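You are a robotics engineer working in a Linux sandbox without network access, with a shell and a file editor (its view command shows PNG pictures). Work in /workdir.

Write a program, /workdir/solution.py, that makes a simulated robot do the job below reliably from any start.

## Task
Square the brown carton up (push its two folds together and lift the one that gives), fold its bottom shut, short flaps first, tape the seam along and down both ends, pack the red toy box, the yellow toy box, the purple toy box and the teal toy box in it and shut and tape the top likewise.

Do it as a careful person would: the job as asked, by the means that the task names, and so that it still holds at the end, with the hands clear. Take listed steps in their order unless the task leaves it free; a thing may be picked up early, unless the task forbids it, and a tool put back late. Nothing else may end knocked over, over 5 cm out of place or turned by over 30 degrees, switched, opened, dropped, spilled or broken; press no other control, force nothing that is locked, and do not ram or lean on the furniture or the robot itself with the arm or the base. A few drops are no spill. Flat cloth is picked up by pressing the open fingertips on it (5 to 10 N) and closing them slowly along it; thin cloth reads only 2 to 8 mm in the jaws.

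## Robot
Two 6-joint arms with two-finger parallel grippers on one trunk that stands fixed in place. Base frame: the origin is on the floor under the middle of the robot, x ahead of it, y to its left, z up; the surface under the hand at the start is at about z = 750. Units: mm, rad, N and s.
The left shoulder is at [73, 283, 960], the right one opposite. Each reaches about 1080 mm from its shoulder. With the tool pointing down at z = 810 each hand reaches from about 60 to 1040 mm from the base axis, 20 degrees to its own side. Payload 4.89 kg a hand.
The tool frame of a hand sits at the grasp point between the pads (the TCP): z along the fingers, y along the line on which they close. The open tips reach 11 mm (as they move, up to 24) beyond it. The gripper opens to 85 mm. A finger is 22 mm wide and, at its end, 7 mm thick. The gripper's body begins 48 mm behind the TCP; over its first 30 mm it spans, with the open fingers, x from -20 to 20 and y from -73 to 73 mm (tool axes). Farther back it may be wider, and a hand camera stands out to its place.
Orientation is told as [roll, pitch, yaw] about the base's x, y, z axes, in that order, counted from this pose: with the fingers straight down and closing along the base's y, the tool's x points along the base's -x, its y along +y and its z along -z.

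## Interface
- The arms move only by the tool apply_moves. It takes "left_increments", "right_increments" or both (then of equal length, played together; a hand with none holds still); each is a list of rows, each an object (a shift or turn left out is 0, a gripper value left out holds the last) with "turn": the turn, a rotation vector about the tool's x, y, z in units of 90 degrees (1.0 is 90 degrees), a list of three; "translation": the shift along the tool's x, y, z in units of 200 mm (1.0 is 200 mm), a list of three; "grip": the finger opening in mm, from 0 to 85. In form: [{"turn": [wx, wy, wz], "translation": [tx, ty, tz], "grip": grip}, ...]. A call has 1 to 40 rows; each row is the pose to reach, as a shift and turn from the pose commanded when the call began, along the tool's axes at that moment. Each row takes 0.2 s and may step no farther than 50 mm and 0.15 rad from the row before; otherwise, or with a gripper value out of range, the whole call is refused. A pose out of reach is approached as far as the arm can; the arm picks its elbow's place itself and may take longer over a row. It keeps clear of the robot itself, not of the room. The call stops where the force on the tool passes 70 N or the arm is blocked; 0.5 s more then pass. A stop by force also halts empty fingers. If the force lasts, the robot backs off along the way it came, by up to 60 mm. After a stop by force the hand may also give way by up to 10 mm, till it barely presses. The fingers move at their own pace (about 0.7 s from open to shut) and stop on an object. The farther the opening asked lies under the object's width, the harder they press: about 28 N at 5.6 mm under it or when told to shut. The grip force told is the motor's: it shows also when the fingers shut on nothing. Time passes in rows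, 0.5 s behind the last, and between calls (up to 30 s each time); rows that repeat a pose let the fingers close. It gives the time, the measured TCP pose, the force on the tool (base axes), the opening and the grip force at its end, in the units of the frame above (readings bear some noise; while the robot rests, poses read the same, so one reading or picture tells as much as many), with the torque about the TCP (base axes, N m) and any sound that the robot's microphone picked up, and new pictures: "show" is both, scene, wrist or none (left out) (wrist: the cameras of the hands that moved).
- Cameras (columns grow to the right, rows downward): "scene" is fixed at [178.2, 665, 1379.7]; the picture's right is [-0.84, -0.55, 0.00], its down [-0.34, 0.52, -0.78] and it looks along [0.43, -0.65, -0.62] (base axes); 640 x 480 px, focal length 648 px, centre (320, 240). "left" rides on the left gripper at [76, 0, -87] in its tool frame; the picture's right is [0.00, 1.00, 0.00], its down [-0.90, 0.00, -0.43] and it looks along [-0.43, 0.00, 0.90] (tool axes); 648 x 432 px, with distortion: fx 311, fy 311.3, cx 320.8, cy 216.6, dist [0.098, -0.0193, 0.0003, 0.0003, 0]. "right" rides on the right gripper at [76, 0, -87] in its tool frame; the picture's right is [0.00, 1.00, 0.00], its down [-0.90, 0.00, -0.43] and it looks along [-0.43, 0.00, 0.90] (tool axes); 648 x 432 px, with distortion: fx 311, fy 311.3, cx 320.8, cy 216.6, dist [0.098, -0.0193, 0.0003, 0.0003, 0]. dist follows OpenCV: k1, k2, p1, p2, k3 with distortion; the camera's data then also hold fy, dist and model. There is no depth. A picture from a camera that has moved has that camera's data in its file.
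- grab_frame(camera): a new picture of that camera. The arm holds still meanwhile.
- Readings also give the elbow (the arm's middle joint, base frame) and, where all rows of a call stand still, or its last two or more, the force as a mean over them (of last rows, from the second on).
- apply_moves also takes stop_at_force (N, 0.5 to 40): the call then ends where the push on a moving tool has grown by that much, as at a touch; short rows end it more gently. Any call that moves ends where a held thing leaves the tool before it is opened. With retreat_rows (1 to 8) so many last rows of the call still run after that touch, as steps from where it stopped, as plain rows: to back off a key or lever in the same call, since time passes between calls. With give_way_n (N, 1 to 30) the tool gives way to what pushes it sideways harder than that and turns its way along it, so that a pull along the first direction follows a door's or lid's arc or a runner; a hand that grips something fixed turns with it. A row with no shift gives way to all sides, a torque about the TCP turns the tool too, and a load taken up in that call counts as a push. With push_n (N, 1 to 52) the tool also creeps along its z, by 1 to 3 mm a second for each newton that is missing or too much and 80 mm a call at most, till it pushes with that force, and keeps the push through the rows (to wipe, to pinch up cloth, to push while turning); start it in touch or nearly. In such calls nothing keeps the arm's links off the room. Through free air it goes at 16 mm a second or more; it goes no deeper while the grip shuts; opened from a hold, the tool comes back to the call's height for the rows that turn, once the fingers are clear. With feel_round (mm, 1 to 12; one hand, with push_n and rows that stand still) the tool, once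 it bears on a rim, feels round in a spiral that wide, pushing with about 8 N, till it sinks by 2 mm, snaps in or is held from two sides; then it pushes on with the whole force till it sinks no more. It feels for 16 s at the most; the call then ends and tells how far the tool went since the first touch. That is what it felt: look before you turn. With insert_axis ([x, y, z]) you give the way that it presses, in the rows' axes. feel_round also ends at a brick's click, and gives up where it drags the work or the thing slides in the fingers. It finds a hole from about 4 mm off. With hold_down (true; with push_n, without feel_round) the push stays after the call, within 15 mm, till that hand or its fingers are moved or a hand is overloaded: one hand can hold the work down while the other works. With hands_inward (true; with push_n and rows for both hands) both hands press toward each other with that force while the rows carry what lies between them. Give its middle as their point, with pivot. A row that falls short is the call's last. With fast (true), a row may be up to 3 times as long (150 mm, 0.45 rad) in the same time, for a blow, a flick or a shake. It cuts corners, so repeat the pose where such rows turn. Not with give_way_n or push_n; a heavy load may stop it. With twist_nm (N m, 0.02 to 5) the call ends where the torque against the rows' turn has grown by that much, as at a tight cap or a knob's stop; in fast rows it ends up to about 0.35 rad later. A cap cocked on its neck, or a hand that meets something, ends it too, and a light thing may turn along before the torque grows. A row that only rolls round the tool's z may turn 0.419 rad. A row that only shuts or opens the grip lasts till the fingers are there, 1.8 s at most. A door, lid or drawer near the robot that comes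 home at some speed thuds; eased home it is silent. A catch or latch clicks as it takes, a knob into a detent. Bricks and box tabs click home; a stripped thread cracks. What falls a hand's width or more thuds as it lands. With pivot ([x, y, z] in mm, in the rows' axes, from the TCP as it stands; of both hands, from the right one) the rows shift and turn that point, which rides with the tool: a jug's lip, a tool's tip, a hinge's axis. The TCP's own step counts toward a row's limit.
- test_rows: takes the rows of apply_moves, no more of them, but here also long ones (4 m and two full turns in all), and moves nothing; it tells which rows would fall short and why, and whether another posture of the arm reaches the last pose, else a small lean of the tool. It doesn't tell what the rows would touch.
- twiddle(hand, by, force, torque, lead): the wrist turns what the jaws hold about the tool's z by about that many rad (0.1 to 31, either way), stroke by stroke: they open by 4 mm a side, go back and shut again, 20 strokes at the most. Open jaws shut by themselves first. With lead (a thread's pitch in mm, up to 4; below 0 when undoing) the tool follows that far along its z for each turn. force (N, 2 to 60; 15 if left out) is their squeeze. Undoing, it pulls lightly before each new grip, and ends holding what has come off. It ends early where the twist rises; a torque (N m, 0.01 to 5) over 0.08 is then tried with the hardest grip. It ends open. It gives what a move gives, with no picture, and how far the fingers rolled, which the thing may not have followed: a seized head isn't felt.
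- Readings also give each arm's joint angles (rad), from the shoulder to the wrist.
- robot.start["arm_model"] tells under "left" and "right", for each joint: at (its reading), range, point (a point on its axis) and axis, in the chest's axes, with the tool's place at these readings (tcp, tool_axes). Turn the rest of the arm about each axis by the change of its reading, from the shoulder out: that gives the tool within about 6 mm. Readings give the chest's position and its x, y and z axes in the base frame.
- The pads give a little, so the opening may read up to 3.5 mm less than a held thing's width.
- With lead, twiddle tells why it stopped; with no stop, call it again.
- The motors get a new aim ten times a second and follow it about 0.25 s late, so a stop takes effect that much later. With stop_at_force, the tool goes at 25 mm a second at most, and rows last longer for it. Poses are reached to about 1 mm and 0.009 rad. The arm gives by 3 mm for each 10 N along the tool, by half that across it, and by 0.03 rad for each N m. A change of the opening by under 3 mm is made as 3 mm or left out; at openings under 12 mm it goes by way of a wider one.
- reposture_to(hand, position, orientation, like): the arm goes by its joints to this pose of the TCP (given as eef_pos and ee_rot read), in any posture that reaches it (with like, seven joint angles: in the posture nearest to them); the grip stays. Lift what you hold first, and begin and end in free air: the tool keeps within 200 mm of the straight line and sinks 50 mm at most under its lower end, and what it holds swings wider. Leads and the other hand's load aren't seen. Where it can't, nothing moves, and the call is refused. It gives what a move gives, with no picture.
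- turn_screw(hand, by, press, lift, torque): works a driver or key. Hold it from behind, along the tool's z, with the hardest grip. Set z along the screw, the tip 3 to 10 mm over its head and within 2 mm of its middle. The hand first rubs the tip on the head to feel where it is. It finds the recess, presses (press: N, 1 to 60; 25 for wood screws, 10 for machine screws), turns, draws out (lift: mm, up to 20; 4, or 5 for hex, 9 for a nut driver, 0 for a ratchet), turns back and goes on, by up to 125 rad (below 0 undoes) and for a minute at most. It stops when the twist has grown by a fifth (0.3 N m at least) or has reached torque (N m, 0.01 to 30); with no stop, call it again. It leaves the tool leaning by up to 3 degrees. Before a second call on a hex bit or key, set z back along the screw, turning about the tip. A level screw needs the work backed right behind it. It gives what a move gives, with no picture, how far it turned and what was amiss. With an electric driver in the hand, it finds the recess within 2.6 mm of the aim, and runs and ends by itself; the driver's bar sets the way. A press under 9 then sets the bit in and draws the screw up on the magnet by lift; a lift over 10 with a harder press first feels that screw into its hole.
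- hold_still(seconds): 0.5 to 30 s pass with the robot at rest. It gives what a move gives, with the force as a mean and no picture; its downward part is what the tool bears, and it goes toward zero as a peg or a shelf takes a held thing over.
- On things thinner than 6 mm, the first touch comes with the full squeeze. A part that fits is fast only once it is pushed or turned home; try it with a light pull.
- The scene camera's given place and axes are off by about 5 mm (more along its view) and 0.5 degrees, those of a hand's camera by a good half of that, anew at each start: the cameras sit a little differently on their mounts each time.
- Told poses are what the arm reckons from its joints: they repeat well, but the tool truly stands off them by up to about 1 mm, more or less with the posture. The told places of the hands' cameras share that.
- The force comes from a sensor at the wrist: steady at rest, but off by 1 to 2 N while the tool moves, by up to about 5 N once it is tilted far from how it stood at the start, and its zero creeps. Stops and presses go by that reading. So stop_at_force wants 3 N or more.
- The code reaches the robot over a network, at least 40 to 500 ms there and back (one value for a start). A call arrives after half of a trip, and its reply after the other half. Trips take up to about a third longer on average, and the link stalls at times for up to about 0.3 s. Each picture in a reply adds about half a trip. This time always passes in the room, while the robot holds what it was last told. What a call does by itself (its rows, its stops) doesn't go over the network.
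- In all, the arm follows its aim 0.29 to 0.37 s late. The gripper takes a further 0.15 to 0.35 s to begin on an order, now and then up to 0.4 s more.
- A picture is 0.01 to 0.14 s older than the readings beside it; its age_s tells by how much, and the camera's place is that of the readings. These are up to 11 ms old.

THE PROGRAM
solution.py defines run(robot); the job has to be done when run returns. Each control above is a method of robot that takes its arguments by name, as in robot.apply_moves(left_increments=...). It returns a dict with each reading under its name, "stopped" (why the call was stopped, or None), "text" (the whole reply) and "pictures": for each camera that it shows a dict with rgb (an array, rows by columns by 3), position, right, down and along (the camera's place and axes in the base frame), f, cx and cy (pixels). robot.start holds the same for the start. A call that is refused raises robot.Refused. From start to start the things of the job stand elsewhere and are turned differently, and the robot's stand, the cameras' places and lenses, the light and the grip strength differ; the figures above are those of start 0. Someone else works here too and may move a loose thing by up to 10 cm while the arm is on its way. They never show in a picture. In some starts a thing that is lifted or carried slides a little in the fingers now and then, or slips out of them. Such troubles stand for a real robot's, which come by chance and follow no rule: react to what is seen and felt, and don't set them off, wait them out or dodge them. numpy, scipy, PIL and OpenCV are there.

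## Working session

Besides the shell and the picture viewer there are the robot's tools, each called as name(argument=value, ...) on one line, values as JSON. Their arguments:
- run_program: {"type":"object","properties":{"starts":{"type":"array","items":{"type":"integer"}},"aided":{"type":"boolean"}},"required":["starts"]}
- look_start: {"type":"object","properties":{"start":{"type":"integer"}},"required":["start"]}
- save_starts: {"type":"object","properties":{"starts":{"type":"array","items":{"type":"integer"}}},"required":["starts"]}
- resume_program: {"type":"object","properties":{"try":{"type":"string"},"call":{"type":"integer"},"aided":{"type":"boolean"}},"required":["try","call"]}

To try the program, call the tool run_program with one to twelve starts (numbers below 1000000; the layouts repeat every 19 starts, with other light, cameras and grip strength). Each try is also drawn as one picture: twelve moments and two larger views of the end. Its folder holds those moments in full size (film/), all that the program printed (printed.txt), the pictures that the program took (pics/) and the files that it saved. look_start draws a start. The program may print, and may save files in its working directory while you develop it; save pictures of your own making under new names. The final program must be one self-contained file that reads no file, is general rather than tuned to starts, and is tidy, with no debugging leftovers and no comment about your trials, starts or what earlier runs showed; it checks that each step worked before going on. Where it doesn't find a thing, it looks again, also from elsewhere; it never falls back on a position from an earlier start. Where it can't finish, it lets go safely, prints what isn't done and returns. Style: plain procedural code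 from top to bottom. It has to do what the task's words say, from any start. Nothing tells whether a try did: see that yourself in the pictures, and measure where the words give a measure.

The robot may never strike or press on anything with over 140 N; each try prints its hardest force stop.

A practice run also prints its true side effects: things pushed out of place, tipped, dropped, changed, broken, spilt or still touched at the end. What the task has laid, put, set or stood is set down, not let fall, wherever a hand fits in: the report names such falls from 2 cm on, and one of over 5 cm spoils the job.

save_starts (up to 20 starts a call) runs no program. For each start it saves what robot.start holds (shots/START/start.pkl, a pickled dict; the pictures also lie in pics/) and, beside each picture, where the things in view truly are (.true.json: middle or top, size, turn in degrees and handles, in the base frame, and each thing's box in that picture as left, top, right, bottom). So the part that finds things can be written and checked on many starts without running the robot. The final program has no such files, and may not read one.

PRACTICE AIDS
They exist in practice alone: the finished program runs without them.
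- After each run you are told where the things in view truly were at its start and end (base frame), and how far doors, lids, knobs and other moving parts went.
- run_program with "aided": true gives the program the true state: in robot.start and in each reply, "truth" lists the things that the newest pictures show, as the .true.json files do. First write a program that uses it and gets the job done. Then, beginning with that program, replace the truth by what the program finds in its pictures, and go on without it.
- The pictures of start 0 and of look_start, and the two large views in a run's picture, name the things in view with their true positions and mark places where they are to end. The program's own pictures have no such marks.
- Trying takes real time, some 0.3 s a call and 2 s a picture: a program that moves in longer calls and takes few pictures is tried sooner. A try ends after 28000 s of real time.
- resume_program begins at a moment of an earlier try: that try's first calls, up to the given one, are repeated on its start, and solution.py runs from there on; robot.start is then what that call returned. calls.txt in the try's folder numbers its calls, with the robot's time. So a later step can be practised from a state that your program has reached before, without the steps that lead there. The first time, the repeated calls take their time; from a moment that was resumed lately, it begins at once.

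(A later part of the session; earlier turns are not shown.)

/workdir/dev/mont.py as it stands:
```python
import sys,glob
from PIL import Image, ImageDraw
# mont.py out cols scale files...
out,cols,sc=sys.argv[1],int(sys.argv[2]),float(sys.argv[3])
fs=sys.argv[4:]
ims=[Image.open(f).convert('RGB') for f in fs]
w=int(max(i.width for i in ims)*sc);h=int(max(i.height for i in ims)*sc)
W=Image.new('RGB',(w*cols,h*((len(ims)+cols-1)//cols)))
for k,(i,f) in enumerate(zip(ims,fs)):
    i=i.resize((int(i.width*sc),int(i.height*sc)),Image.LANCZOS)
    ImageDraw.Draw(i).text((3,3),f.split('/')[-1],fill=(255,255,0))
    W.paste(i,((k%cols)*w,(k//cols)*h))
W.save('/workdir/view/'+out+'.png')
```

```bash
cd /workdir; cut -c1-190 runs/058_start0/log.txt | grep -v '^ *\[' | head -330
```

```text
#1 t3 lookout | L 401,170,1164 F0,0,-0 w85 | R 402,-399,1165 F-0,-0,-1 w85
      found flat 0.97 508,-285,-95 err -6.3,-0.3,0.1
      found gun 0.89 513,-569,10 err -2.5,2.2,0.3
      found leaflet 1.80 848,-164,-84 
      found red 0.99 394,70,172 err -12.2,5.9,0.5
      found yellow 0.98 453,268,46 err -11.6,6.7,-0.8
      found purple 0.95 645,79,80 err -8.2,0.4,-0.2
      found teal 0.96 539,64,9 err 0.7,-0.6,-0.3
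#5 t9 look down | L 320,580,1119 F-1,-0,0 w85 | R 508,-339,1048 F0,0,0 w85
#8 t16 look down | L 320,580,1119 F-0,-0,0 w85 | R 507,-230,1049 F-1,-1,-0 w85
      found flat 0.91 514,-278,-95 err -0.6,6.5,-0.1
      found flat 0.90 513,-293,-95 err -1.6,-8.3,-0.3
      mount right [-0.5  7.3  1.6]
#10 t21 look down | L 393,16,1068 F0,0,-1 w85 | R 320,-580,1120 F-0,0,-0 w85
#13 t27 look down | L 393,125,1068 F-0,-1,1 w85 | R 320,-580,1120 F-0,-0,0 w85
      found red 0.98 404,63,171 err -1.6,-0.9,0.2
      found red 0.98 407,66,171 err 1.1,1.9,0.1
      mount left [ 1.3 -1.4 -0.3]
==== #14 t27 cpu3 surveyed
#16 t34 look at carton | L 472,-87,963 F-2,0,2 w85 | R 440,-474,964 F1,0,1 w85
      carton 0 ['0.87', '0.76', '0.55', '0.50', '0.56']
      audit #18 box err [ 3.9 -0.1 -6. ] -0.0 bW=178 lW=2 rW=2 MOVED red -12.2,5.9,0.5 MOVED yellow -11.6,6.7,-0.8
#19 t39 over folds | L 533,-84,825 F-0,-0,1 w0 | R 494,-491,825 F-0,-0,0 w0
      audit #21 box err [ 3.9 -0.1 -6. ] -0.0 bW=178 lW=2 rW=2 MOVED red -12.2,5.9,0.5 MOVED yellow -11.6,6.7,-0.8
#22 t42 down | L 533,-85,776 F0,-0,1 w0 | R 495,-491,774 F-0,0,0 w0
#23 t43 in | L 533,-90,776 e2/0.3 F0,7,2 w0 | R 496,-480,774 F-1,-6,-0 w0
#25 t51 pop | R 500,-435,883 F-2,-4,0 w0
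#27 t57 crease | L 533,-92,776 F-1,0,0 w0 | R 497,-462,847 F-1,-0,-0 w0
#28 t58 off | L 533,-84,845 F-1,0,-1 w0 | R 496,-470,917 F-1,-0,-1 w0
#29 t62 look at carton | L 480,-90,963 F-2,0,2 w85 | R 443,-477,963 F1,-0,1 w85
      carton 1 ['0.69', '0.92', '0.73', '0.65', '0.70']
      audit #31 box err [-0.9  0.3 -1. ] -1.1 bW=150 lW=29 rW=29 MOVED red -12.2,5.9,0.5 MOVED yellow -11.6,6.7,-0.8
      angle 31.7
      audit #31 box err [2.8 0.5 1. ] -0.7 bW=150 lW=29 rW=29 MOVED red -12.2,5.9,0.5 MOVED yellow -11.6,6.7,-0.8
#32 t68 fork over | L 536,-89,846 F-0,-0,1 w0 | R 498,-448,912 F1,0,1 w45
      audit #34 box err [2.8 0.5 1. ] -0.7 bW=150 lW=29 rW=29 MOVED red -12.2,5.9,0.5 MOVED yellow -11.6,6.7,-0.8
#35 t73 fork | L 535,-94,775 e3/0.4 F0,7,2 w0 | R 500,-436,844 e3/0.2 F0,-7,4 w46
#36 t75 to 104 | L 532,-117,775 F1,3,0 w0 | R 499,-437,872 F0,-3,3 w47 STOP row 5 (right hand): the held thing left the tool; [sync]
#38 t82 to 104 | L 522,-222,778 e2/0.8 F-0,7,-3 w0 | R 502,-419,913 e4/0.9 F1,-4,15 w47
#39 t84 left away | L 532,-133,886 F-2,0,2 w0 STOP row 7 (right hand): the held thing left the tool; [sync]
#40 t86 left away | L 540,-55,982 F-2,-0,1 w0
#41 t88 over | R 506,-371,889 F1,0,2 w44 STOP row 7 (right hand): the held thing left the tool; [sync]
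#42 t90 over | R 508,-352,878 F1,-1,3 w44
#44 t96 back | R 494,-486,1003 F1,0,-0 w44
#45 t100 look at carton | L 476,-158,1005 F-2,0,2 w85 | R 436,-545,1005 F1,-0,1 w85
      carton 3 ['0.61', '0.74', '0.88', '0.93', '0.86']
      audit #47 box err [-7.1  1.4  0. ] -1.9 bW=98 lW=81 rW=81 MOVED red -12.2,5.9,0.5 MOVED yellow -11.6,6.7,-0.8
      angle 84.0
      audit #47 box err [-1.7  1.3 -0.4] -0.8 bW=98 lW=81 rW=81 MOVED red -12.2,5.9,0.5 MOVED yellow -11.6,6.7,-0.8
==== #47 t100 cpu4 square
      carton 0 ['0.93', '0.70']
      audit #47 box err [-7.   1.4  0. ] -1.9 bW=98 lW=81 rW=81 MOVED red -12.2,5.9,0.5 MOVED yellow -11.6,6.7,-0.8
      here 9
      best 20 [ 488.2 -285.   828. ] -110
#49 t113 beside | L 542,-180,897 F-3,-0,0 w0 | R 494,-521,896 F1,2,3 w0
      audit #51 box err [-7.   1.4  0. ] -1.9 bW=98 lW=81 rW=81 MOVED red -12.2,5.9,0.5 MOVED yellow -11.6,6.7,-0.8
#52 t117 near | L 538,-211,836 F-3,1,0 w0 | R 498,-491,835 F1,1,2 w0
#53 t118 squeeze | L 538,-218,836 e3/0.2 F-1,9,1 w0 | R 500,-484,836 e3/0.3 F-1,-7,3 w0
#54 t121 turn | L 542,-162,846 e3/0.4 F1,7,-0 w0 | R 451,-414,845 e3/0.2 F-2,-7,2 w0
#55 t123 set down | L 542,-162,836 e3/0.4 F1,8,2 w0 | R 451,-414,836 e3/0.4 F-2,-6,7 w0
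#56 t124 loose | L 544,-156,836 F-2,-1,1 w0 | R 448,-420,835 F1,1,2 w0
#57 t126 free | L 556,-110,938 F-2,-0,1 w0 | R 428,-463,937 F2,1,2 w0
#58 t130 look at carton | L 506,-84,1042 F-2,-1,2 w85 | R 373,-450,1041 F1,-1,1 w85
      carton 0 ['0.92', '0.70']
      audit #60 box err [-7.6  0.3  0. ] -1.1 bW=98 lW=81 rW=81 MOVED red -12.2,5.9,0.5 MOVED yellow -11.6,6.7,-0.8
#61 t135 beside | L 539,-125,899 F-3,1,2 w0 | R 425,-451,898 F1,-1,1 w0
      audit #63 box err [-7.6  0.3  0. ] -1.1 bW=98 lW=81 rW=81 MOVED red -12.2,5.9,0.5 MOVED yellow -11.6,6.7,-0.8
#64 t138 near | L 529,-155,838 F-2,1,2 w0 | R 435,-422,838 F1,-1,0 w0
#65 t140 squeeze | L 527,-161,838 e3/0.4 F0,10,2 w0 | R 438,-414,839 e3/0.3 F-2,-10,1 w0
#66 t145 turn | L 540,-166,892 e3/0.4 F0,8,-0 w0 | R 453,-419,890 e2/0.6 F-1,-5,2 w0
#67 t146 set down | L 541,-166,880 e3/0.4 F0,8,1 w0 | R 453,-419,880 e3/0.6 F-2,-5,6 w0
#68 t147 loose | L 543,-161,881 F-2,-0,0 w0 | R 450,-425,880 F1,2,3 w0
#69 t149 free | L 554,-114,985 F-2,0,0 w0 | R 431,-469,985 F1,1,1 w0
#70 t154 look at carton | L 502,-89,1042 F-2,1,2 w85 | R 373,-456,1041 F0,-1,1 w85
      carton 1 ['0.73', '0.97']
      audit #72 box err [ 1.2 -1.1  0. ] 0.1 bW=91 lW=88 rW=88 MOVED red -12.2,5.9,0.5 MOVED yellow -11.6,6.7,-0.8
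==== #72 t154 cpu11 standing
      here -11
      best 38 [ 568.2 -205.   876. ] 150
#73 t163 beside | L 539,-126,947 F-3,0,2 w0 | R 426,-452,946 F1,-0,1 w0
      audit #75 box err [ 1.2 -1.1  0. ] 0.1 bW=91 lW=88 rW=88 MOVED red -12.2,5.9,0.5 MOVED yellow -11.6,6.7,-0.8
#76 t167 near | L 529,-156,887 F-3,1,2 w0 | R 436,-423,886 F1,-1,0 w0
#77 t168 squeeze | L 528,-163,887 e3/0.2 F-0,9,1 w0 | R 439,-416,887 e3/0.2 F-1,-8,0 w0
#78 t174 turn | L 450,-142,897 e3/0.2 F-7,4,0 w0 | R 682,-275,897 e3/0.3 F7,-2,1 w0
#79 t176 set down | L 450,-141,887 e3/0.1 F-7,5,3 w0 | R 683,-274,887 e3/0.2 F7,-2,1 w0
#80 t177 loose | L 445,-138,887 F-0,1,2 w0 | R 688,-278,887 F0,2,1 w0
#81 t179 free | L 405,-113,987 F0,1,1 w0 | R 729,-300,987 F0,2,1 w0
#82 t183 look at carton | L 374,-153,1090 F0,2,1 w85 | R 710,-348,1089 F1,2,1 w85
      carton 1 ['0.69', '0.93']
      audit #84 box err [-0.7  0.3  0. ] 0.3 bW=90 lW=89 rW=89 MOVED red -12.2,5.9,0.5 MOVED yellow -11.6,6.7,-0.8
#85 t187 over short | L 448,-119,1046 F-0,1,2 w0 | R 701,-263,1047 F0,1,1 w0
      audit #87 box err [-0.7  0.3  0. ] 0.3 bW=90 lW=89 rW=89 MOVED red -12.2,5.9,0.5 MOVED yellow -11.6,6.7,-0.8
#88 t195 short | L 512,-156,952 e3/0.1 F-2,1,6 w0 | R 637,-227,951 F2,0,4 w0
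#89 t197 up | R 665,-243,1048 F0,1,0 w0
#90 t200 open | R 576,-252,1034 F0,-0,-1 w85
#91 t205 both | R 550,-236,935 e2/0.4 F2,-2,5 w86
#92 t208 to far | L 570,-103,1064 F-2,0,1 w0
#93 t210 free | L 570,-104,1033 F-2,1,2 w0
      felt 6.1 at 12.0
#103 t225 fold | L 538,-161,991 e3/0.4 F1,1,7 w0
#104 t228 up | R 567,-246,1051 F0,-0,-1 w85
#105 t229 to near | R 565,-306,1065 F2,1,1 w0
#106 t232 far | L 533,-170,958 e3/0.3 F-1,1,6 w0
#107 t235 let go | L 552,-136,1085 F-2,0,1 w0
#108 t237 free | R 565,-305,1033 F1,1,1 w0
      felt 5.5 at 11.6
#118 t254 fold | R 603,-240,956 e2/0.5 F2,0,5 w0
#119 t257 let go | R 583,-272,1085 F2,1,0 w0
#120 t262 look at carton | L 373,-153,1090 F-0,1,1 w85 | R 710,-346,1090 F1,2,1 w85
      carton 0 ['0.88', '0.75', '0.87', '0.81', '0.88']
      audit #122 box err [-1.5  0.9  0. ] 0.9 bB=35 fB=43 lB=86 rB=86 bW=90 lW=89 rW=89 MOVED red -12.2,5.9,0.5 MOVED yellow -11.6,6.7,-0.8
      peek #123 bB=35 fB=43 lB=86 rB=86 bW=90 lW=89 rW=89
      route 5 room 10 Lmast
#125 t269 look down | L 320,580,1120 F-0,0,1 w85 | R 568,-570,1077 F0,0,-0 w85
      found gun 0.92 522,-571,10 err 6.2,0.1,0.1
#127 t273 over gun | R 457,-600,868 F0,-2,-1 w55
      audit #129 fB=43 lB=86 rB=86 rW=89 MOVED red -12.2,5.9,0.5 MOVED yellow -11.6,6.7,-0.8
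#130 t278 down | R 458,-600,778 F-0,-2,-1 w55
#131 t280 shut | R 458,-601,778 F-0,-2,-0 w22
#132 t282 lift | R 458,-600,807 F-0,-2,-5 w22
#133 t285 lift | R 458,-600,997 F-0,-2,-5 w22
      gun in hand #134 [-5.7  0.3  0.3] [-99.5 -16.7  -0.6] tilt -0.6 roller z 1.6 0
#135 t290 left waits | L 605,3,1014 F-2,1,2 w85
#136 t292 gun up | R 458,-601,1076 F-0,-2,-5 w22
#138 t299 beside | R 721,-284,1077 F1,-1,-4 w22
      gun in hand #139 [-6.2  0.6 -6.7] [-99.8 -17.3  -1.1] tilt 3.4 roller z -15.0 0
      audit #141 box err [-1.5  0.9  0. ] 0.9 bB=35 fB=43 lB=86 rB=86 bW=90 lW=89 rW=89 MOVED red -12.2,5.9,0.5 MOVED yellow -11.6,6.7,-0.8
#142 t302 left over | L 508,-172,1009 F-1,1,1 w85
#143 t306 straddle | L 509,-172,942 e9/0.8 F-1,0,19 w87
#144 t307 free | R 710,-278,1075 F1,-1,-4 w22
      felt 4.5 at 17.8
#154 t321 corner | R 697,-272,1165 F1,-1,-4 w22
#155 t322 free | R 678,-261,1165 F1,-1,-4 w22
      felt 10.0 at 21.4
#164 t334 left off | L 515,-159,963 F-1,1,2 w85 STOP row 4 (left hand): the held thing left the tool; [sync]
#165 t339 left off | L 681,-75,974 F-2,1,1 w85
#166 t341 None | R 646,-243,1148 e3/0.7 F2,-1,9 w22 TXT heard: rip
#167 t343 None | R 614,-225,1148 F2,-1,6 w22 TXT heard: rip
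#168 t345 None | R 582,-208,1147 F1,-1,3 w22 TXT heard: rip
#169 t347 None | R 551,-190,1144 F1,-2,3 w22 TXT heard: rip
#170 t349 None | R 520,-172,1139 e1/1.0 F1,-2,3 w22 TXT heard: rip
#171 t351 None | R 488,-156,1134 e1/0.9 F1,-2,3 w22 TXT heard: rip
#172 t353 None | R 459,-138,1127 F1,-2,1 w22 TXT heard: rip
#173 t355 None | R 429,-121,1119 e1/0.9 F1,-2,1 w22 TXT heard: rip
#174 t357 None | R 399,-105,1110 e1/1.0 F1,-3,1 w22 TXT heard: rip, rip
#175 t359 None | R 370,-89,1099 e1/0.9 F-0,-3,2 w22 TXT heard: rip
#176 t362 left on | L 608,-206,969 F-1,1,1 w85
#177 t364 straddle | L 608,-206,943 e10/0.1 F-5,1,22 w86
#178 t369 corner | R 298,-48,1047 e2/0.3 F-0,-4,-4 w22
#179 t370 free | R 298,-48,1020 e2/0.2 F-1,-3,-4 w22
#181 t373 None | R 306,-52,1021 e2/0.8 F-4,-1,-4 w22 TXT heard: rip
#182 t374 None | R 306,-52,1021 e3/1.0 F-5,-0,-4 w22 TXT heard: rip
      felt 5.1 at 11.2
#184 t377 None | R 306,-53,994 e3/1.0 F-5,-1,-3 w22 TXT heard: rip
#195 t395 off | R 342,-73,1169 e2/0.4 F0,-2,-4 w22 TXT heard: snap
      gun in hand #196 [ 2.6 -1.  -4.3] [-90.6 -16.7  -2.9] tilt 0.8 roller z -6.4 0
#197 t398 clear | L 681,-75,1014 F-2,-0,0 w85
#199 t404  | L 321,580,1120 F-0,-0,0 w85
#200 t406 over box | R 491,-157,1240 F-0,-2,-4 w22
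#202 t414 over place | R 465,-598,834 e2/0.4 F-0,-2,-5 w22
      gun in hand #203 [ 3.1 -0.2 -7. ] [-90.3 -17.2  -1.8] tilt 3.2 roller z -14.8 0
#204 t416 free | R 466,-598,790 F-0,-2,-5 w22
      felt 6.8 at 12.1
#214 t430 open | R 465,-598,779 e0/0.9 F-0,-2,-1 w56
#215 t432 up | R 465,-598,928 F-0,-3,-2 w56
      route 5 room 10 Rfar
#217 t439 look at carton | L 371,-152,1090 F-1,1,1 w85 | R 710,-341,1088 F0,1,1 w85
      carton 4 ['0.91', '0.74', '0.92', '0.80', '0.93']
      audit #219 box err [-1.9 -0.5  0. ] 0.8 bB=90 fB=90 lB=90 rB=90 bW=89 lW=90 rW=90 MOVED red -12.2,5.9,0.5 MOVED yellow -11.6,6.7,-0.8
      peek #220 bB=90 fB=90 lB=90 rB=90 bW=89 lW=90 rW=90
==== #220 t439 cpu17 taped
      carton 1 ['0.85', '0.93', '0.91']
      audit #220 box err [-1.9 -0.4  0. ] 0.8 bB=90 fB=90 lB=90 rB=90 bW=89 lW=90 rW=90 MOVED red -12.2,5.9,0.5 MOVED yellow -11.6,6.7,-0.8
      here -35
      best 45 [ 548.2 -245.   876. ] -55
#221 t447 beside | L 413,-123,946 F0,1,-0 w0 | R 714,-290,944 F1,2,0 w0
      audit #223 box err [-1.9 -0.4  0. ] 0.8 bB=90 fB=90 lB=90 rB=90 bW=89 lW=90 rW=90 MOVED red -12.2,5.9,0.5 MOVED yellow -11.6,6.7,-0.8
#224 t451 near | L 441,-138,886 F-1,2,0 w0 | R 687,-275,884 F1,2,1 w0
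#225 t452 squeeze | L 447,-142,886 F-8,6,0 w0 | R 681,-272,885 e3/0.3 F8,-2,0 w0
#226 t455 turn | L 467,-138,895 e3/0.3 F-7,8,0 w0 | R 620,-358,895 e3/0.7 F7,-6,0 w0
#227 t457 set down | L 467,-138,886 e3/0.2 F-6,8,4 w0 | R 621,-358,884 e3/0.6 F6,-6,2 w0
#228 t458 loose | L 464,-133,886 F-1,1,1 w0 | R 624,-363,884 F1,1,1 w0
#229 t460 free | L 439,-92,987 F-2,1,2 w0 | R 654,-400,985 F1,2,0 w0
#230 t463 look at carton | L 394,-116,1090 F-1,2,1 w85 | R 616,-434,1088 F1,1,1 w85
      carton 1 ['0.84', '0.92', '0.91']
      audit #232 box err [-1.3  0.2  0. ] 0.6 bB=90 fB=90 lB=89 rB=89 bW=89 lW=90 rW=90 MOVED red -12.2,5.9,0.5 MOVED yellow -11.6,6.7,-0.8
#233 t468 beside | L 443,-107,944 F-1,2,1 w0 | R 639,-390,943 F1,1,1 w0
      audit #235 box err [-1.3  0.2  0. ] 0.6 bB=90 fB=90 lB=89 rB=89 bW=89 lW=90 rW=90 MOVED red -12.2,5.9,0.5 MOVED yellow -11.6,6.7,-0.8
#236 t472 near | L 461,-132,884 F-1,2,0 w0 | R 622,-364,883 F1,1,1 w0
#237 t474 squeeze | L 465,-139,884 e3/0.4 F-6,9,1 w0 | R 618,-359,883 e3/0.5 F6,-6,1 w0
#238 t479 turn | L 478,-130,846 e2/0.2 F-8,7,1 w0 | R 631,-350,845 e3/0.5 F4,-4,1 w0
#239 t480 set down | L 478,-131,837 e2/0.2 F-7,7,5 w0 | R 631,-350,836 e3/0.3 F3,-6,5 w0
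#240 t481 loose | L 474,-124,836 F-3,1,1 w0 | R 634,-355,835 F-0,2,1 w0
#241 t483 free | L 445,-88,938 F-2,1,2 w0 | R 658,-396,937 F0,2,0 w0
#242 t488 look at carton | L 394,-114,1090 F-2,1,1 w85 | R 615,-434,1088 F1,1,0 w85
      carton 0 ['0.88', '0.85', '0.84']
      audit #244 box err [-2.3 -1.9  0. ] 0.1 bB=90 fB=90 lB=89 rB=89 bW=89 lW=90 rW=90 MOVED red -12.2,5.9,0.5 MOVED yellow -11.6,6.7,-0.8
      here 12
      best 25 [ 488.2 -205.   828. ] -80
#245 t498 beside | L 447,-101,899 F-2,1,2 w0 | R 646,-383,898 F1,2,1 w0
      audit #247 box err [-2.3 -1.9  0. ] 0.1 bB=90 fB=90 lB=89 bW=89 lW=90 rW=90 MOVED red -12.2,5.9,0.5 MOVED yellow -11.6,6.7,-0.8
#248 t502 near | L 465,-127,839 F-2,2,2 w0 | R 628,-358,838 F1,2,1 w0
#249 t503 squeeze | L 470,-133,839 e2/0.4 F-7,8,2 w0 | R 625,-352,838 e3/0.3 F6,-5,0 w0
#250 t506 turn | L 466,-73,850 e3/0.3 F-5,9,2 w0 | R 512,-337,848 e3/0.4 F3,-9,-1 w0
#251 t508 set down | L 466,-73,839 e3/0.3 F-4,8,5 w0 | R 512,-337,838 e3/0.3 F4,-7,2 w0
#252 t509 loose | L 464,-67,840 F-3,1,1 w0 | R 513,-342,837 e2/0.3 F1,1,1 w0
#253 t511 free | L 456,-20,940 F-2,1,2 w0 | R 520,-390,938 F1,1,0 w0
#254 t515 look at carton | L 403,-22,1042 F-2,1,2 w85 | R 471,-405,1041 F1,1,0 w85
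      carton 0 ['0.96', '0.91', '0.89']
      audit #256 box err [-2.1 -1.5  0. ] -0.1 bB=90 fB=90 lB=89 rB=89 bW=89 lW=90 rW=90 MOVED red -12.2,5.9,0.5 MOVED yellow -11.6,6.7,-0.8
#257 t519 beside | L 451,-34,896 F-2,1,2 w0 | R 509,-373,895 F0,-0,1 w0
      audit #259 box err [-2.1 -1.5  0. ] -0.1 bB=90 fB=90 rB=89 bW=89 lW=90 rW=90 MOVED red -12.2,5.9,0.5 MOVED yellow -11.6,6.7,-0.8
#260 t523 near | L 457,-64,837 F-2,1,2 w0 | R 504,-343,834 F1,-0,1 w0
#261 t524 squeeze | L 458,-72,836 e3/0.2 F-3,10,2 w0 | R 503,-336,835 e3/0.5 F2,-9,0 w0
#262 t529 turn | L 474,-69,821 e3/0.3 F-4,9,1 w0 | R 518,-333,820 e3/0.3 F2,-6,1 w0
#263 t530 set down | L 474,-69,812 e4/0.1 F-5,11,7 w0 | R 519,-333,810 e2/0.1 F2,-6,6 w0
#264 t532 loose | L 472,-63,811 F-3,0,2 w0 | R 520,-339,810 F0,2,1 w0
#265 t534 free | L 461,-17,913 F-3,0,1 w0 | R 523,-386,912 F1,1,0 w0
#266 t538 look at carton | L 405,-20,1042 F-1,1,2 w85 | R 470,-403,1039 e2/0.1 F1,0,0 w85
      carton 2 ['0.88', '0.96', '0.97']
      audit #268 box err [-1.  0.  1.] 0.6 bB=90 fB=90 lB=89 rB=89 bW=89 lW=90 rW=90 MOVED red -12.2,5.9,0.5 MOVED yellow -11.6,6.7,-0.8
==== #268 t538 cpu24 upright
      here 45
#269 t542 look down | L 449,71,1069 F-2,-1,0 w85 | R 320,-580,1118 F-0,-0,-2 w85
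      found red 0.98 405,65,171 err -0.5,1.3,0.4
#271 t548 over toy | L 409,85,850 F-1,1,1 w72
      audit #273 box err [-1.  0.  1.] 0.6 bB=90 fB=90 lB=89 rB=89 bW=89 lW=90 rW=90 MOVED yellow -11.6,6.7,-0.8
#274 t551 down | L 409,86,780 F-1,1,1 w72
#275 t554 shut | L 409,86,781 F-1,1,2 w51
#276 t556 lift | L 409,86,810 F-1,0,-1 w51
      route 2 room 34 Rmast
#278 t565 over carton | L 490,-201,981 F-0,0,-0 w51
      audit #280 box err [-1.  0.  1.] 0.6 bB=90 fB=90 rB=89 bW=89 lW=90 rW=90 MOVED yellow -11.6,6.7,-0.8
#282 t575 in | L 484,-168,796 F-1,1,0 w51
#283 t577 free | L 484,-168,796 F-1,1,0 w51
      felt 5.7 at 10.4
      peek #294 bB=90 fB=90 rB=89 bW=89 lW=90 rW=90
#295 t592 open | L 484,-169,788 e3/0.3 F-1,1,1 w62
#296 t595 out | L 484,-169,981 F-1,0,0 w62
      peek #297 bB=90 fB=90 rB=89 bW=89 lW=90 rW=90
#299 t603 look at carton | L 404,-19,1017 F-3,1,2 w85 | R 474,-401,1015 F1,1,0 w85
      carton 2 ['0.86', '0.95', '0.96']
      audit #301 box err [-1.3 -0.2  1. ] 0.5 bB=90 fB=90 lB=89 rB=89 bW=89 lW=90 rW=90 MOVED yellow -11.6,6.7,-0.8
==== #301 t603 cpu25 packed red
      here 45
#302 t607 look down | L 509,268,1068 F-2,0,0 w85 | R 319,-580,1118 e2/0.3 F-0,-0,-1 w85
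      found yellow 0.98 464,263,47 err -0.6,1.9,0.3
#305 t614 over toy | L 479,250,850 F-0,1,1 w72
      audit #307 lB=89 lW=90
#308 t618 down | L 480,249,780 F-1,1,1 w72
#309 t621 shut | L 480,250,781 F-1,1,2 w51
#310 t623 lift | L 479,250,810 F-1,0,-0 w51
      route 2 room 36 Rmast
#313 t635 over carton | L 491,-200,981 F-1,1,0 w51
      audit #315 box err [-1.3 -0.2  1. ] 0.5 fB=90 rB=89 bW=89 lW=90 rW=90
#317 t646 in | L 496,-233,796 F-0,1,1 w51
#318 t647 free | L 496,-233,796 F-0,0,1 w51
      felt 3.7 at 4.9
      peek #324 fB=90 rB=89 bW=89 lW=90 rW=90
#325 t655 open | L 496,-233,791 F-1,1,1 w62
#326 t659 out | L 496,-232,981 F-1,0,-1 w62
      peek #327 fB=90 rB=89 bW=89 lW=90 rW=90
#328 t663 look at carton | L 404,-18,1017 F-3,1,3 w85 | R 473,-400,1015 F1,0,0 w85
      carton 2 ['0.86', '0.95', '0.96']
      audit #330 box err [-1.3 -0.1  1. ] 0.4 bB=90 fB=90 lB=89 rB=89 bW=89 lW=90 rW=90
==== #330 t663 cpu26 packed yellow
      here 45
#331 t668 look down | L 700,79,1068 F-1,0,0 w85 | R 320,-580,1118 F-0,-0,-1 w85
      found purple 0.95 653,80,80 err 0.1,1.2,-0.2
#333 t671 over toy | L 634,84,850 F-1,1,2 w72
      audit #335 box err [-1.3 -0.1  1. ] bB=90 fB=90 lB=89 rB=89 bW=89 lW=90 MOVED purple 0.1,64.2,-3.2
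#336 t674 down | L 634,84,780 F-1,1,2 w72
#337 t677 shut | L 634,84,780 F-1,1,2 w45
```

View /workdir/runs/058_start0/film.png

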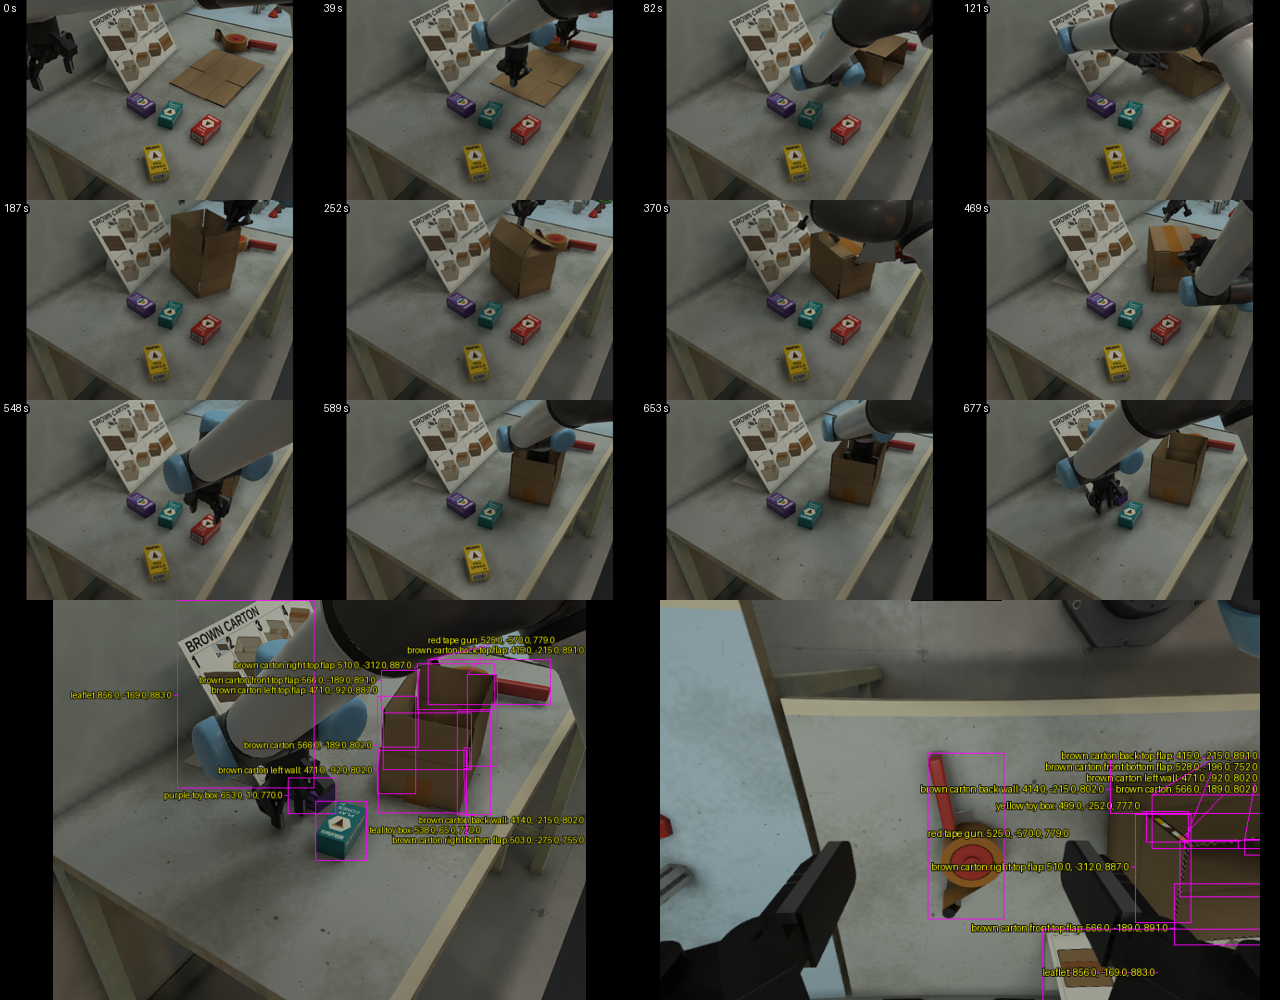

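```bash
cd /workdir; ls runs/058_start0/pics | grep png | tr '\n' ' '; grep '^ *\[' runs/058_start0/log.txt; head -30 runs/058_start0/calls.txt | cut -c1-120
```

```text
000_left.png 000_right.png 000_scene.png 002_scene.png 003_left.png 004_right.png 007_right.png 011_right.png 013_left.png 017_left.png 021_left.png 022_right.png 025_scene.png 026_right.png 038_left.png 039_right.png 042_scene.png 043_right.png 060_left.png 061_right.png 065_scene.png 066_right.png 076_left.png 077_right.png 079_scene.png 080_right.png 090_left.png 091_right.png 094_scene.png 095_right.png 104_left.png 105_right.png 108_scene.png 109_right.png 148_left.png 149_right.png 150_scene.png 153_right.png 155_scene.png 156_right.png 161_right.png 167_right.png 168_scene.png 169_right.png 229_right.png 237_right.png 253_left.png 254_right.png 255_scene.png 257_scene.png 258_right.png 266_left.png 267_right.png 269_scene.png 270_right.png 278_left.png 279_right.png 282_scene.png 283_right.png 291_left.png 292_right.png 294_scene.png 295_right.png 303_left.png 304_right.png 306_left.png 309_scene.png 310_right.png 316_scene.png 317_right.png 331_scene.png 334_scene.png 337_left.png 338_right.png 340_left.png 343_scene.png 344_right.png 351_scene.png 352_right.png 361_scene.png 364_scene.png 366_left.png 367_right.png 369_left.png 371_scene.png 372_right.png       [-123, -52, 88] d 3.8 F [-4.3 -0.1 -0.6] w22.0
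      [-123, -38, 88] d 4.4 F [-4.4 -0.  -0.7] w22.0
      [-123, -24, 88] d 4.9 F [-4.3 -0.1 -1. ] w22.0
      [-123, -10, 88] d 5.4 F [-5.1 -0.  -0.8] w22.0
      [-80.0, 14.0, 83.0] d 0.0 F [-1.2  0.1 13. ] w22.0
      [-60.0, 14.0, 79.0] d -1.6 F [-0.7  0.4 10.5] w22.0
      [-40.0, 14.0, 74.0] d -2.3 F [-0.7  0.5  7.2] w22.0
      [-20.0, 14.0, 70.0] d -1.8 F [-0.6  0.8  7.3] w22.0
      [0.0, 14.0, 65.0] d -1.4 F [-0.7  0.9  7.5] w22.0
      [20.0, 14.0, 60.0] d -1.1 F [-0.6  1.4  6.7] w22.0
      [40.0, 14.0, 56.0] d -1.0 F [-0.3  1.5  5.3] w22.0
      [60.0, 14.0, 51.0] d -0.4 F [-0.5  1.8  5.1] w22.0
      [80.0, 14.0, 47.0] d 0.3 F [-0.6  1.9  5.3] w22.0
      [100.0, 14.0, 42.0] d 0.9 F [0.1 2.4 5.7] w22.0
      [123, -25, 22] d -1.8 F [ 5.  -0.2  0.6] w22.0
      [123, -38, 22] d -1.4 F [5.4 0.  0.7] w22.0
      [123, -51, 22] d -1.3 F [ 5.8 -0.3  0.8] w22.4
      [123, -64, 22] d -1.5 F [5.1 0.1 0.6] w22.4
      [123, -64, 28] d -1.2 F [ 3.  -0.4 -0.8] w22.4
      [123, -64, 34] d -0.0 F [ 3.  -0.7 -0.9] w22.4
      [123, -64, 39] d 1.2 F [ 3.9 -1.2 -0.9] w22.4
      [123, -64, 43] d 1.6 F [ 2.8 -1.4 -0.9] w22.4
      [123, -64, 46] d 3.0 F [ 8.1 -1.9  2.2] w22.4
      [123, -64, 49] d 0.1 F [ 7.3 -1.8  2.3] w22.9
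      [123, -64, 52] d -2.1 F [10.  -2.   4.9] w22.9
      [123, -64, 55] d -6.1 F [ 8.1 -2.1  4.4] w22.9
1 3.2 s apply_moves
2 3.3 s grab_frame
3 3.5 s grab_frame
4 3.7 s grab_frame
5 9.3 s apply_moves
6 9.4 s grab_frame
7 14.3 s apply_moves
8 15.9 s apply_moves
9 16.0 s grab_frame
10 20.6 s apply_moves
11 20.7 s grab_frame
12 25.6 s apply_moves
13 27.3 s apply_moves
14 27.3 s grab_frame
15 32.3 s apply_moves
16 34.4 s apply_moves
17 34.4 s grab_frame
18 34.5 s grab_frame
19 38.6 s apply_moves
20 38.7 s grab_frame
21 38.8 s grab_frame
22 41.5 s apply_moves
23 43.1 s apply_moves
24 48.0 s apply_moves
25 50.6 s apply_moves
26 55.5 s apply_moves
27 57.1 s apply_moves
28 58.4 s apply_moves
29 62.5 s apply_moves
30 62.5 s grab_frame
```

```bash
cd /workdir; p=runs/058_start0/pics; python3 dev/mont.py m1 3 0.75 $p/007_right.png $p/011_right.png $p/156_right.png $p/161_right.png $p/167_right.png $p/229_right.png $p/253_left.png $p/254_right.png $p/266_left.png $p/267_right.png $p/148_left.png $p/149_right.png
```

```text
(no output)
```

View /workdir/view/m1.png

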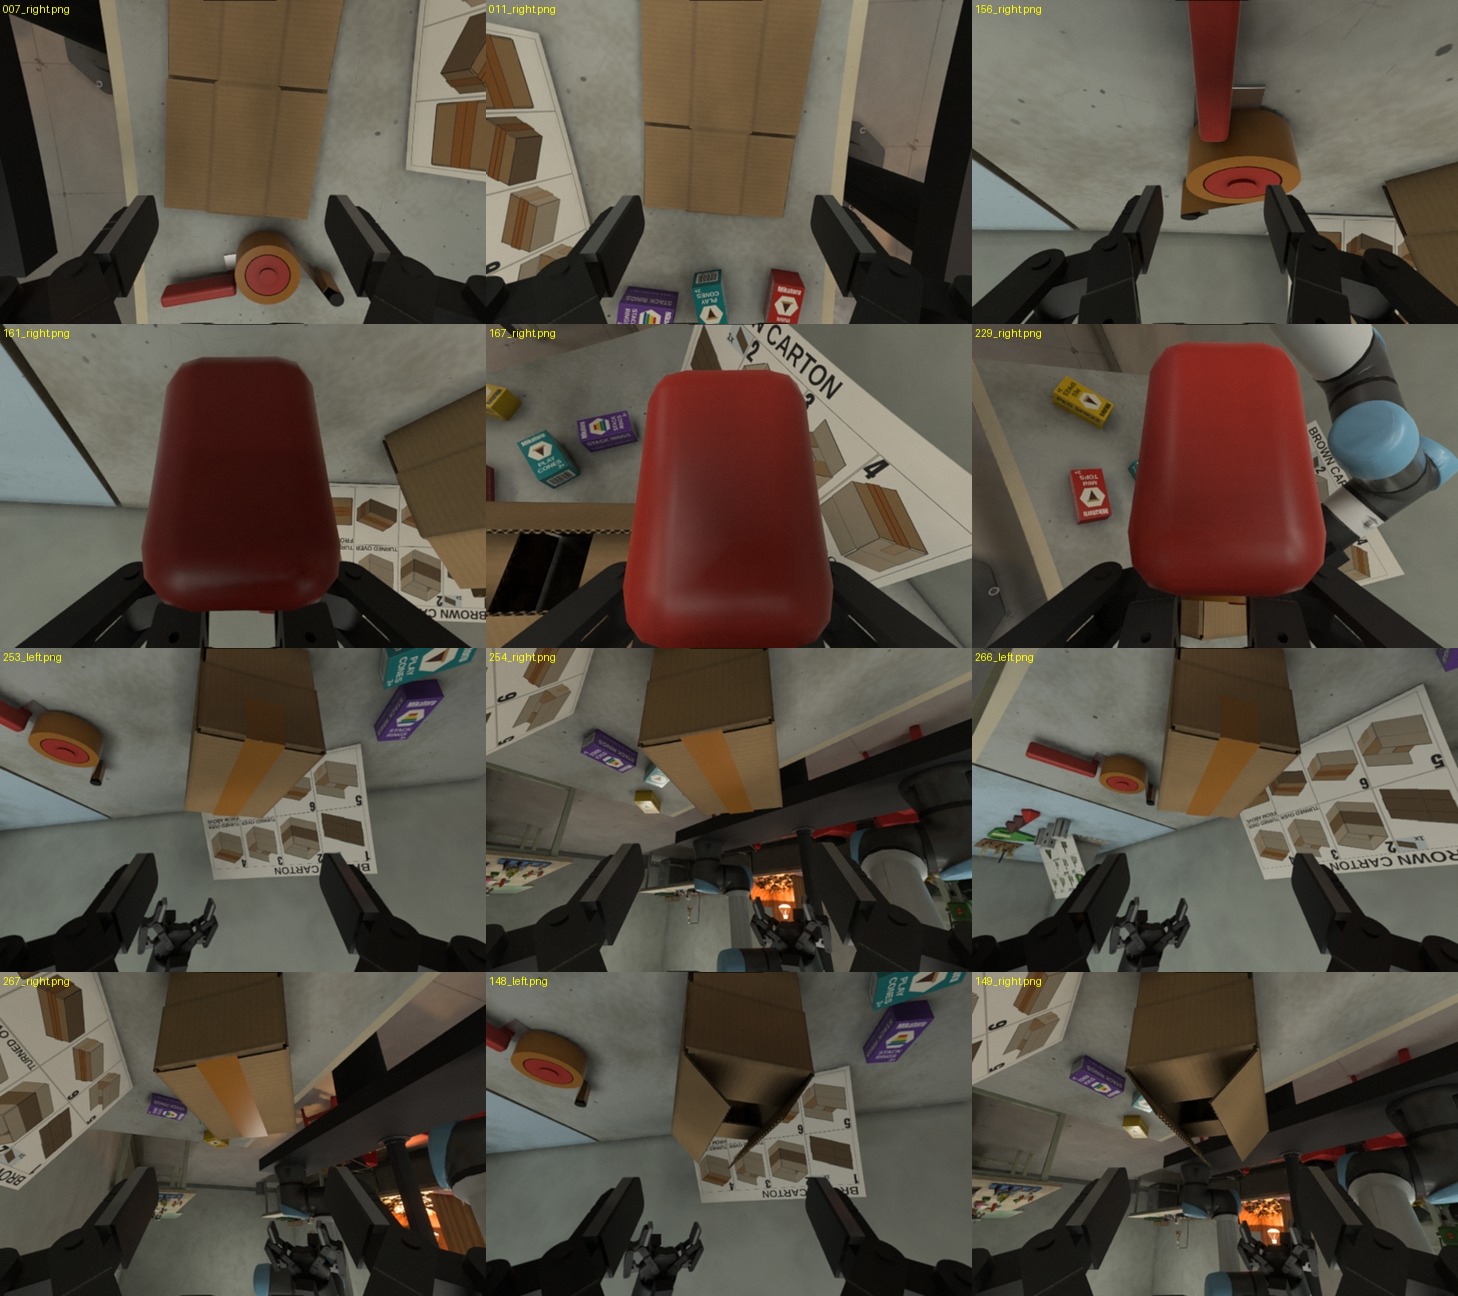

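```bash
cd /workdir; for r in 042 049; do echo == $r; cut -c1-170 runs/${r}_start1/log.txt | grep -n -i -B1 -A14 'straddle' | head -44; done; grep -n "felt\|rip" runs/05[0-7]_start1/log.txt | cut -c1-150 | head -40
```

```text
== 042
13-#7 t224 left over | L 450,-319,1009 F-0.3,-0.7,0.6 w85
14:#8 t228 straddle | L 451,-319,942 e7/0.2 F0.6,-2.2,13.7 w87
15-       bB=88 fB=90 lB=89 rB=89 bW=90 lW=89 (array([ 483., -255.,  876.]), -119.0, 90)
16-#12 t231 free | R 564,-114,1078 F0.6,-1.5,-4.6 w22
17-      felt 4.7 at 20.3
18-       bB=89 fB=90 lB=89 rB=89 lW=89 {'left': array([ 538., -158.,  876.]), 'front': array([ 416., -217.,  876.])}
19-#24 t249 up | R 547,-143,1162 F0.3,-1.2,-4.4 w22 TXT heard: rip
20-      roller [-102.5   -0.    22.6] M [0.12, 0.07, -0.02] L [-0.8 -1.9 13.9]
21-#25 t250 free | R 547,-143,1162 F0.3,-1.1,-4.3 w22
22-#28 t255 None | R 547,-144,1154 F0.5,-1.0,-0.7 w22 TXT heard: rip
23-      felt 12.1 at 11.5
24-       bB=90 fB=90 lB=90 rB=90 bW=90 lW=89 rW=89 (array([ 483. , -255.5,  876. ]), -119.0, 90)
25-#33 t260 left off | L 438,-312,964 F0.0,-1.9,0.2 w85 STOP row 4 (left hand): the held thing left the tool; [sync]
26-#34 t264 left off | L 361,-140,973 F-1.1,-0.8,-0.1 w85
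27-       bB=90 fB=90 lB=89 rB=89 bW=90 lW=89 rW=89 (array([ 483. , -255.5,  876. ]), -119.0, 90)
28-#38 t272 along | R 454,-306,1145 e2/1.0 F0.3,-0.5,4.2 w22 TXT heard: rip, rip, rip, rip
--
34-#46 t283 left on | L 492,-215,969 F-1.0,-0.1,0.1 w85
35:#47 t285 straddle | L 491,-215,943 e5/0.4 F-1.1,-0.1,9.1 w86
36-#48 t288 over | R 349,-487,1082 F-0.4,-1.5,-5.1 w22
37-      roller [134.9  -0.5 -13.3] M [-0.04, 0.13, -0.06] L [-0.9  0.1  9.4]
38-       bB=90 fB=90 lB=89 rB=89 bW=90 lW=89 rW=89 (array([ 483.5, -255.5,  876. ]), -119.0, 90)
39-#52 t292 free | R 349,-487,1082 F-0.3,-1.6,-4.8 w22
40-#58 t300 None | R 356,-475,1082 e1/1.3 F-2.9,-5.1,-5.1 w22 TXT heard: rip
41-#59 t302 None | R 356,-474,1082 e1/1.3 F-3.2,-5.2,-4.9 w22 TXT heard: rip
42-      felt 4.6 at 15.4
43-       bB=90 fB=90 lB=89 rB=89 bW=90 lW=89 rW=89 (array([ 483.5, -255.5,  876. ]), -119.0, 90)
44-#63 t306 down | R 357,-475,1033 e1/1.2 F-2.6,-5.1,-4.8 w22 TXT heard: rip
45-      roller [123.   -0.4 -64. ] M [-0.5, 0.43, -0.12] L [-0.5  0.4  9.3]
46-       bB=90 fB=90 lB=89 rB=89 bW=90 lW=89 rW=89 (array([ 483.5, -255.5,  876. ]), -119.0, 90)
47-#67 t309 tilt 48 | R 365,-460,1046 e2/0.9 F-4.0,-7.8,-2.9 w22 TXT heard: snap
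48-      roller [123.1  -0.8 -62.6] M [-0.38, 0.49, 0.04] L [0.5 2.4 8.9]
49-       bB=89 fB=90 lB=89 rB=89 bW=90 lW=89 rW=89 (array([ 485. , -253.5,  876. ]), -119.0, 90)
== 049
runs/050_start1/log.txt:3:      felt 4.4 at 20.8
runs/050_start1/log.txt:13:#14 t246 h-44 | R 609,-352,1095 e1/1.7 F0.9,-2.9,-5.6 w22 TXT heard: rip
runs/050_start1/log.txt:22:#17 t251 h-26 | R 608,-353,1113 e1/1.5 F1.0,-2.7,-4.9 w22 TXT heard: rip
runs/050_start1/log.txt:31:#20 t255 h-8 | R 608,-352,1131 e1/1.5 F1.0,-3.0,-5.2 w22 TXT heard: rip
runs/051_start1/log.txt:9:      felt 6.9 at 30.5
runs/051_start1/log.txt:11:#25 t251 None | R 601,-346,1100 e2/2.5 F2.6,-4.7,-5.7 w23 TXT heard: rip
runs/051_start1/log.txt:13:#26 t253 None | R 601,-344,1114 e2/2.6 F2.5,-4.6,-5.6 w23 TXT heard: rip
runs/051_start1/log.txt:15:#27 t254 None | R 600,-344,1128 e1/2.6 F2.9,-4.8,-5.6 w23 TXT heard: rip
runs/051_start1/log.txt:17:#28 t256 None | R 599,-342,1151 e2/1.3 F0.2,-2.5,-1.4 w23 TXT heard: rip
runs/052_start1/log.txt:9:      felt 6.2 at 27.7
runs/052_start1/log.txt:11:#23 t248 None | R 604,-347,1102 e1/2.5 F2.6,-4.1,-5.8 w22 TXT heard: rip
runs/052_start1/log.txt:13:#24 t250 None | R 603,-347,1116 e1/2.3 F2.4,-4.1,-5.5 w22 TXT heard: rip
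runs/052_start1/log.txt:15:#25 t251 None | R 603,-347,1130 e2/2.3 F2.4,-4.5,-5.5 w23 TXT heard: rip
runs/052_start1/log.txt:17:#26 t253 None | R 602,-345,1150 e1/1.0 F-0.1,-2.2,-3.1 w22 TXT heard: rip
runs/053_start1/log.txt:9:      felt 6.2 at 27.7
runs/053_start1/log.txt:11:#23 t248 None | R 604,-347,1102 e1/2.4 F2.3,-4.0,-5.6 w22 TXT heard: rip
runs/053_start1/log.txt:13:#24 t250 None | R 603,-347,1116 e2/2.3 F2.3,-4.0,-5.4 w22 TXT heard: rip
runs/053_start1/log.txt:15:#25 t251 None | R 602,-346,1130 e1/2.5 F2.6,-4.5,-5.6 w23 TXT heard: rip
runs/053_start1/log.txt:17:#26 t253 corner | R 605,-349,1163 F-1.9,-0.3,-5.3 w22 TXT heard: rip
runs/053_start1/log.txt:19:      felt 9.6 at 12.9
runs/053_start1/log.txt:22:#35 t271 None | R 570,-314,1155 e3/0.7 F-0.8,-0.7,6.7 w22 TXT heard: rip
runs/053_start1/log.txt:24:#36 t274 None | R 544,-288,1155 e2/0.6 F-0.8,-0.6,3.5 w22 TXT heard: rip
runs/053_start1/log.txt:26:#37 t276 None | R 518,-262,1153 e2/0.9 F-0.9,-0.7,3.7 w22 TXT heard: rip
runs/053_start1/log.txt:28:#38 t278 None | R 492,-236,1150 e2/0.9 F-0.7,-0.1,2.5 w22 TXT heard: rip
runs/053_start1/log.txt:30:#39 t281 None | R 466,-211,1145 e2/0.9 F-1.2,-0.1,3.1 w22 TXT heard: rip
runs/053_start1/log.txt:32:#40 t283 None | R 441,-185,1139 e1/1.1 F-1.0,-0.3,2.3 w22 TXT heard: rip
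runs/053_start1/log.txt:34:#41 t285 None | R 416,-160,1132 e2/1.2 F-0.7,-0.5,3.8 w22 TXT heard: rip
runs/053_start1/log.txt:36:#42 t287 None | R 390,-135,1123 e1/1.4 F-1.2,-0.0,2.3 w22 TXT heard: rip
runs/053_start1/log.txt:38:#43 t290 None | R 366,-110,1113 e1/1.3 F-1.0,-0.0,2.2 w22 TXT heard: rip
runs/053_start1/log.txt:40:#44 t292 None | R 342,-86,1102 e1/1.5 F-1.1,0.2,2.6 w22 TXT heard: rip
runs/054_start1/log.txt:9:      felt 6.2 at 27.8
runs/054_start1/log.txt:11:#23 t248 None | R 603,-347,1101 e1/2.3 F2.5,-3.9,-5.6 w22 TXT heard: rip
runs/054_start1/log.txt:13:#24 t250 None | R 603,-347,1115 e1/2.3 F2.2,-4.2,-5.3 w23 TXT heard: rip
runs/054_start1/log.txt:15:#25 t252 None | R 602,-346,1130 e1/2.3 F2.5,-4.3,-5.4 w23 TXT heard: rip
runs/054_start1/log.txt:17:#26 t253 corner | R 605,-349,1163 F-1.8,-0.4,-5.1 w22 TXT heard: rip
runs/054_start1/log.txt:19:      felt 10.6 at 9.7
runs/054_start1/log.txt:22:#35 t271 None | R 570,-314,1159 e4/0.6 F-0.8,-1.2,8.1 w22 TXT heard: rip
runs/054_start1/log.txt:24:#36 t274 None | R 545,-288,1158 e2/0.8 F-0.9,-0.9,2.9 w22 TXT heard: rip
runs/054_start1/log.txt:26:#37 t276 None | R 518,-262,1157 e2/0.8 F-0.7,-0.5,3.1 w22 TXT heard: rip
runs/054_start1/log.txt:28:#38 t278 None | R 492,-236,1154 e2/0.8 F-1.2,-0.4,2.6 w22 TXT heard: rip
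```

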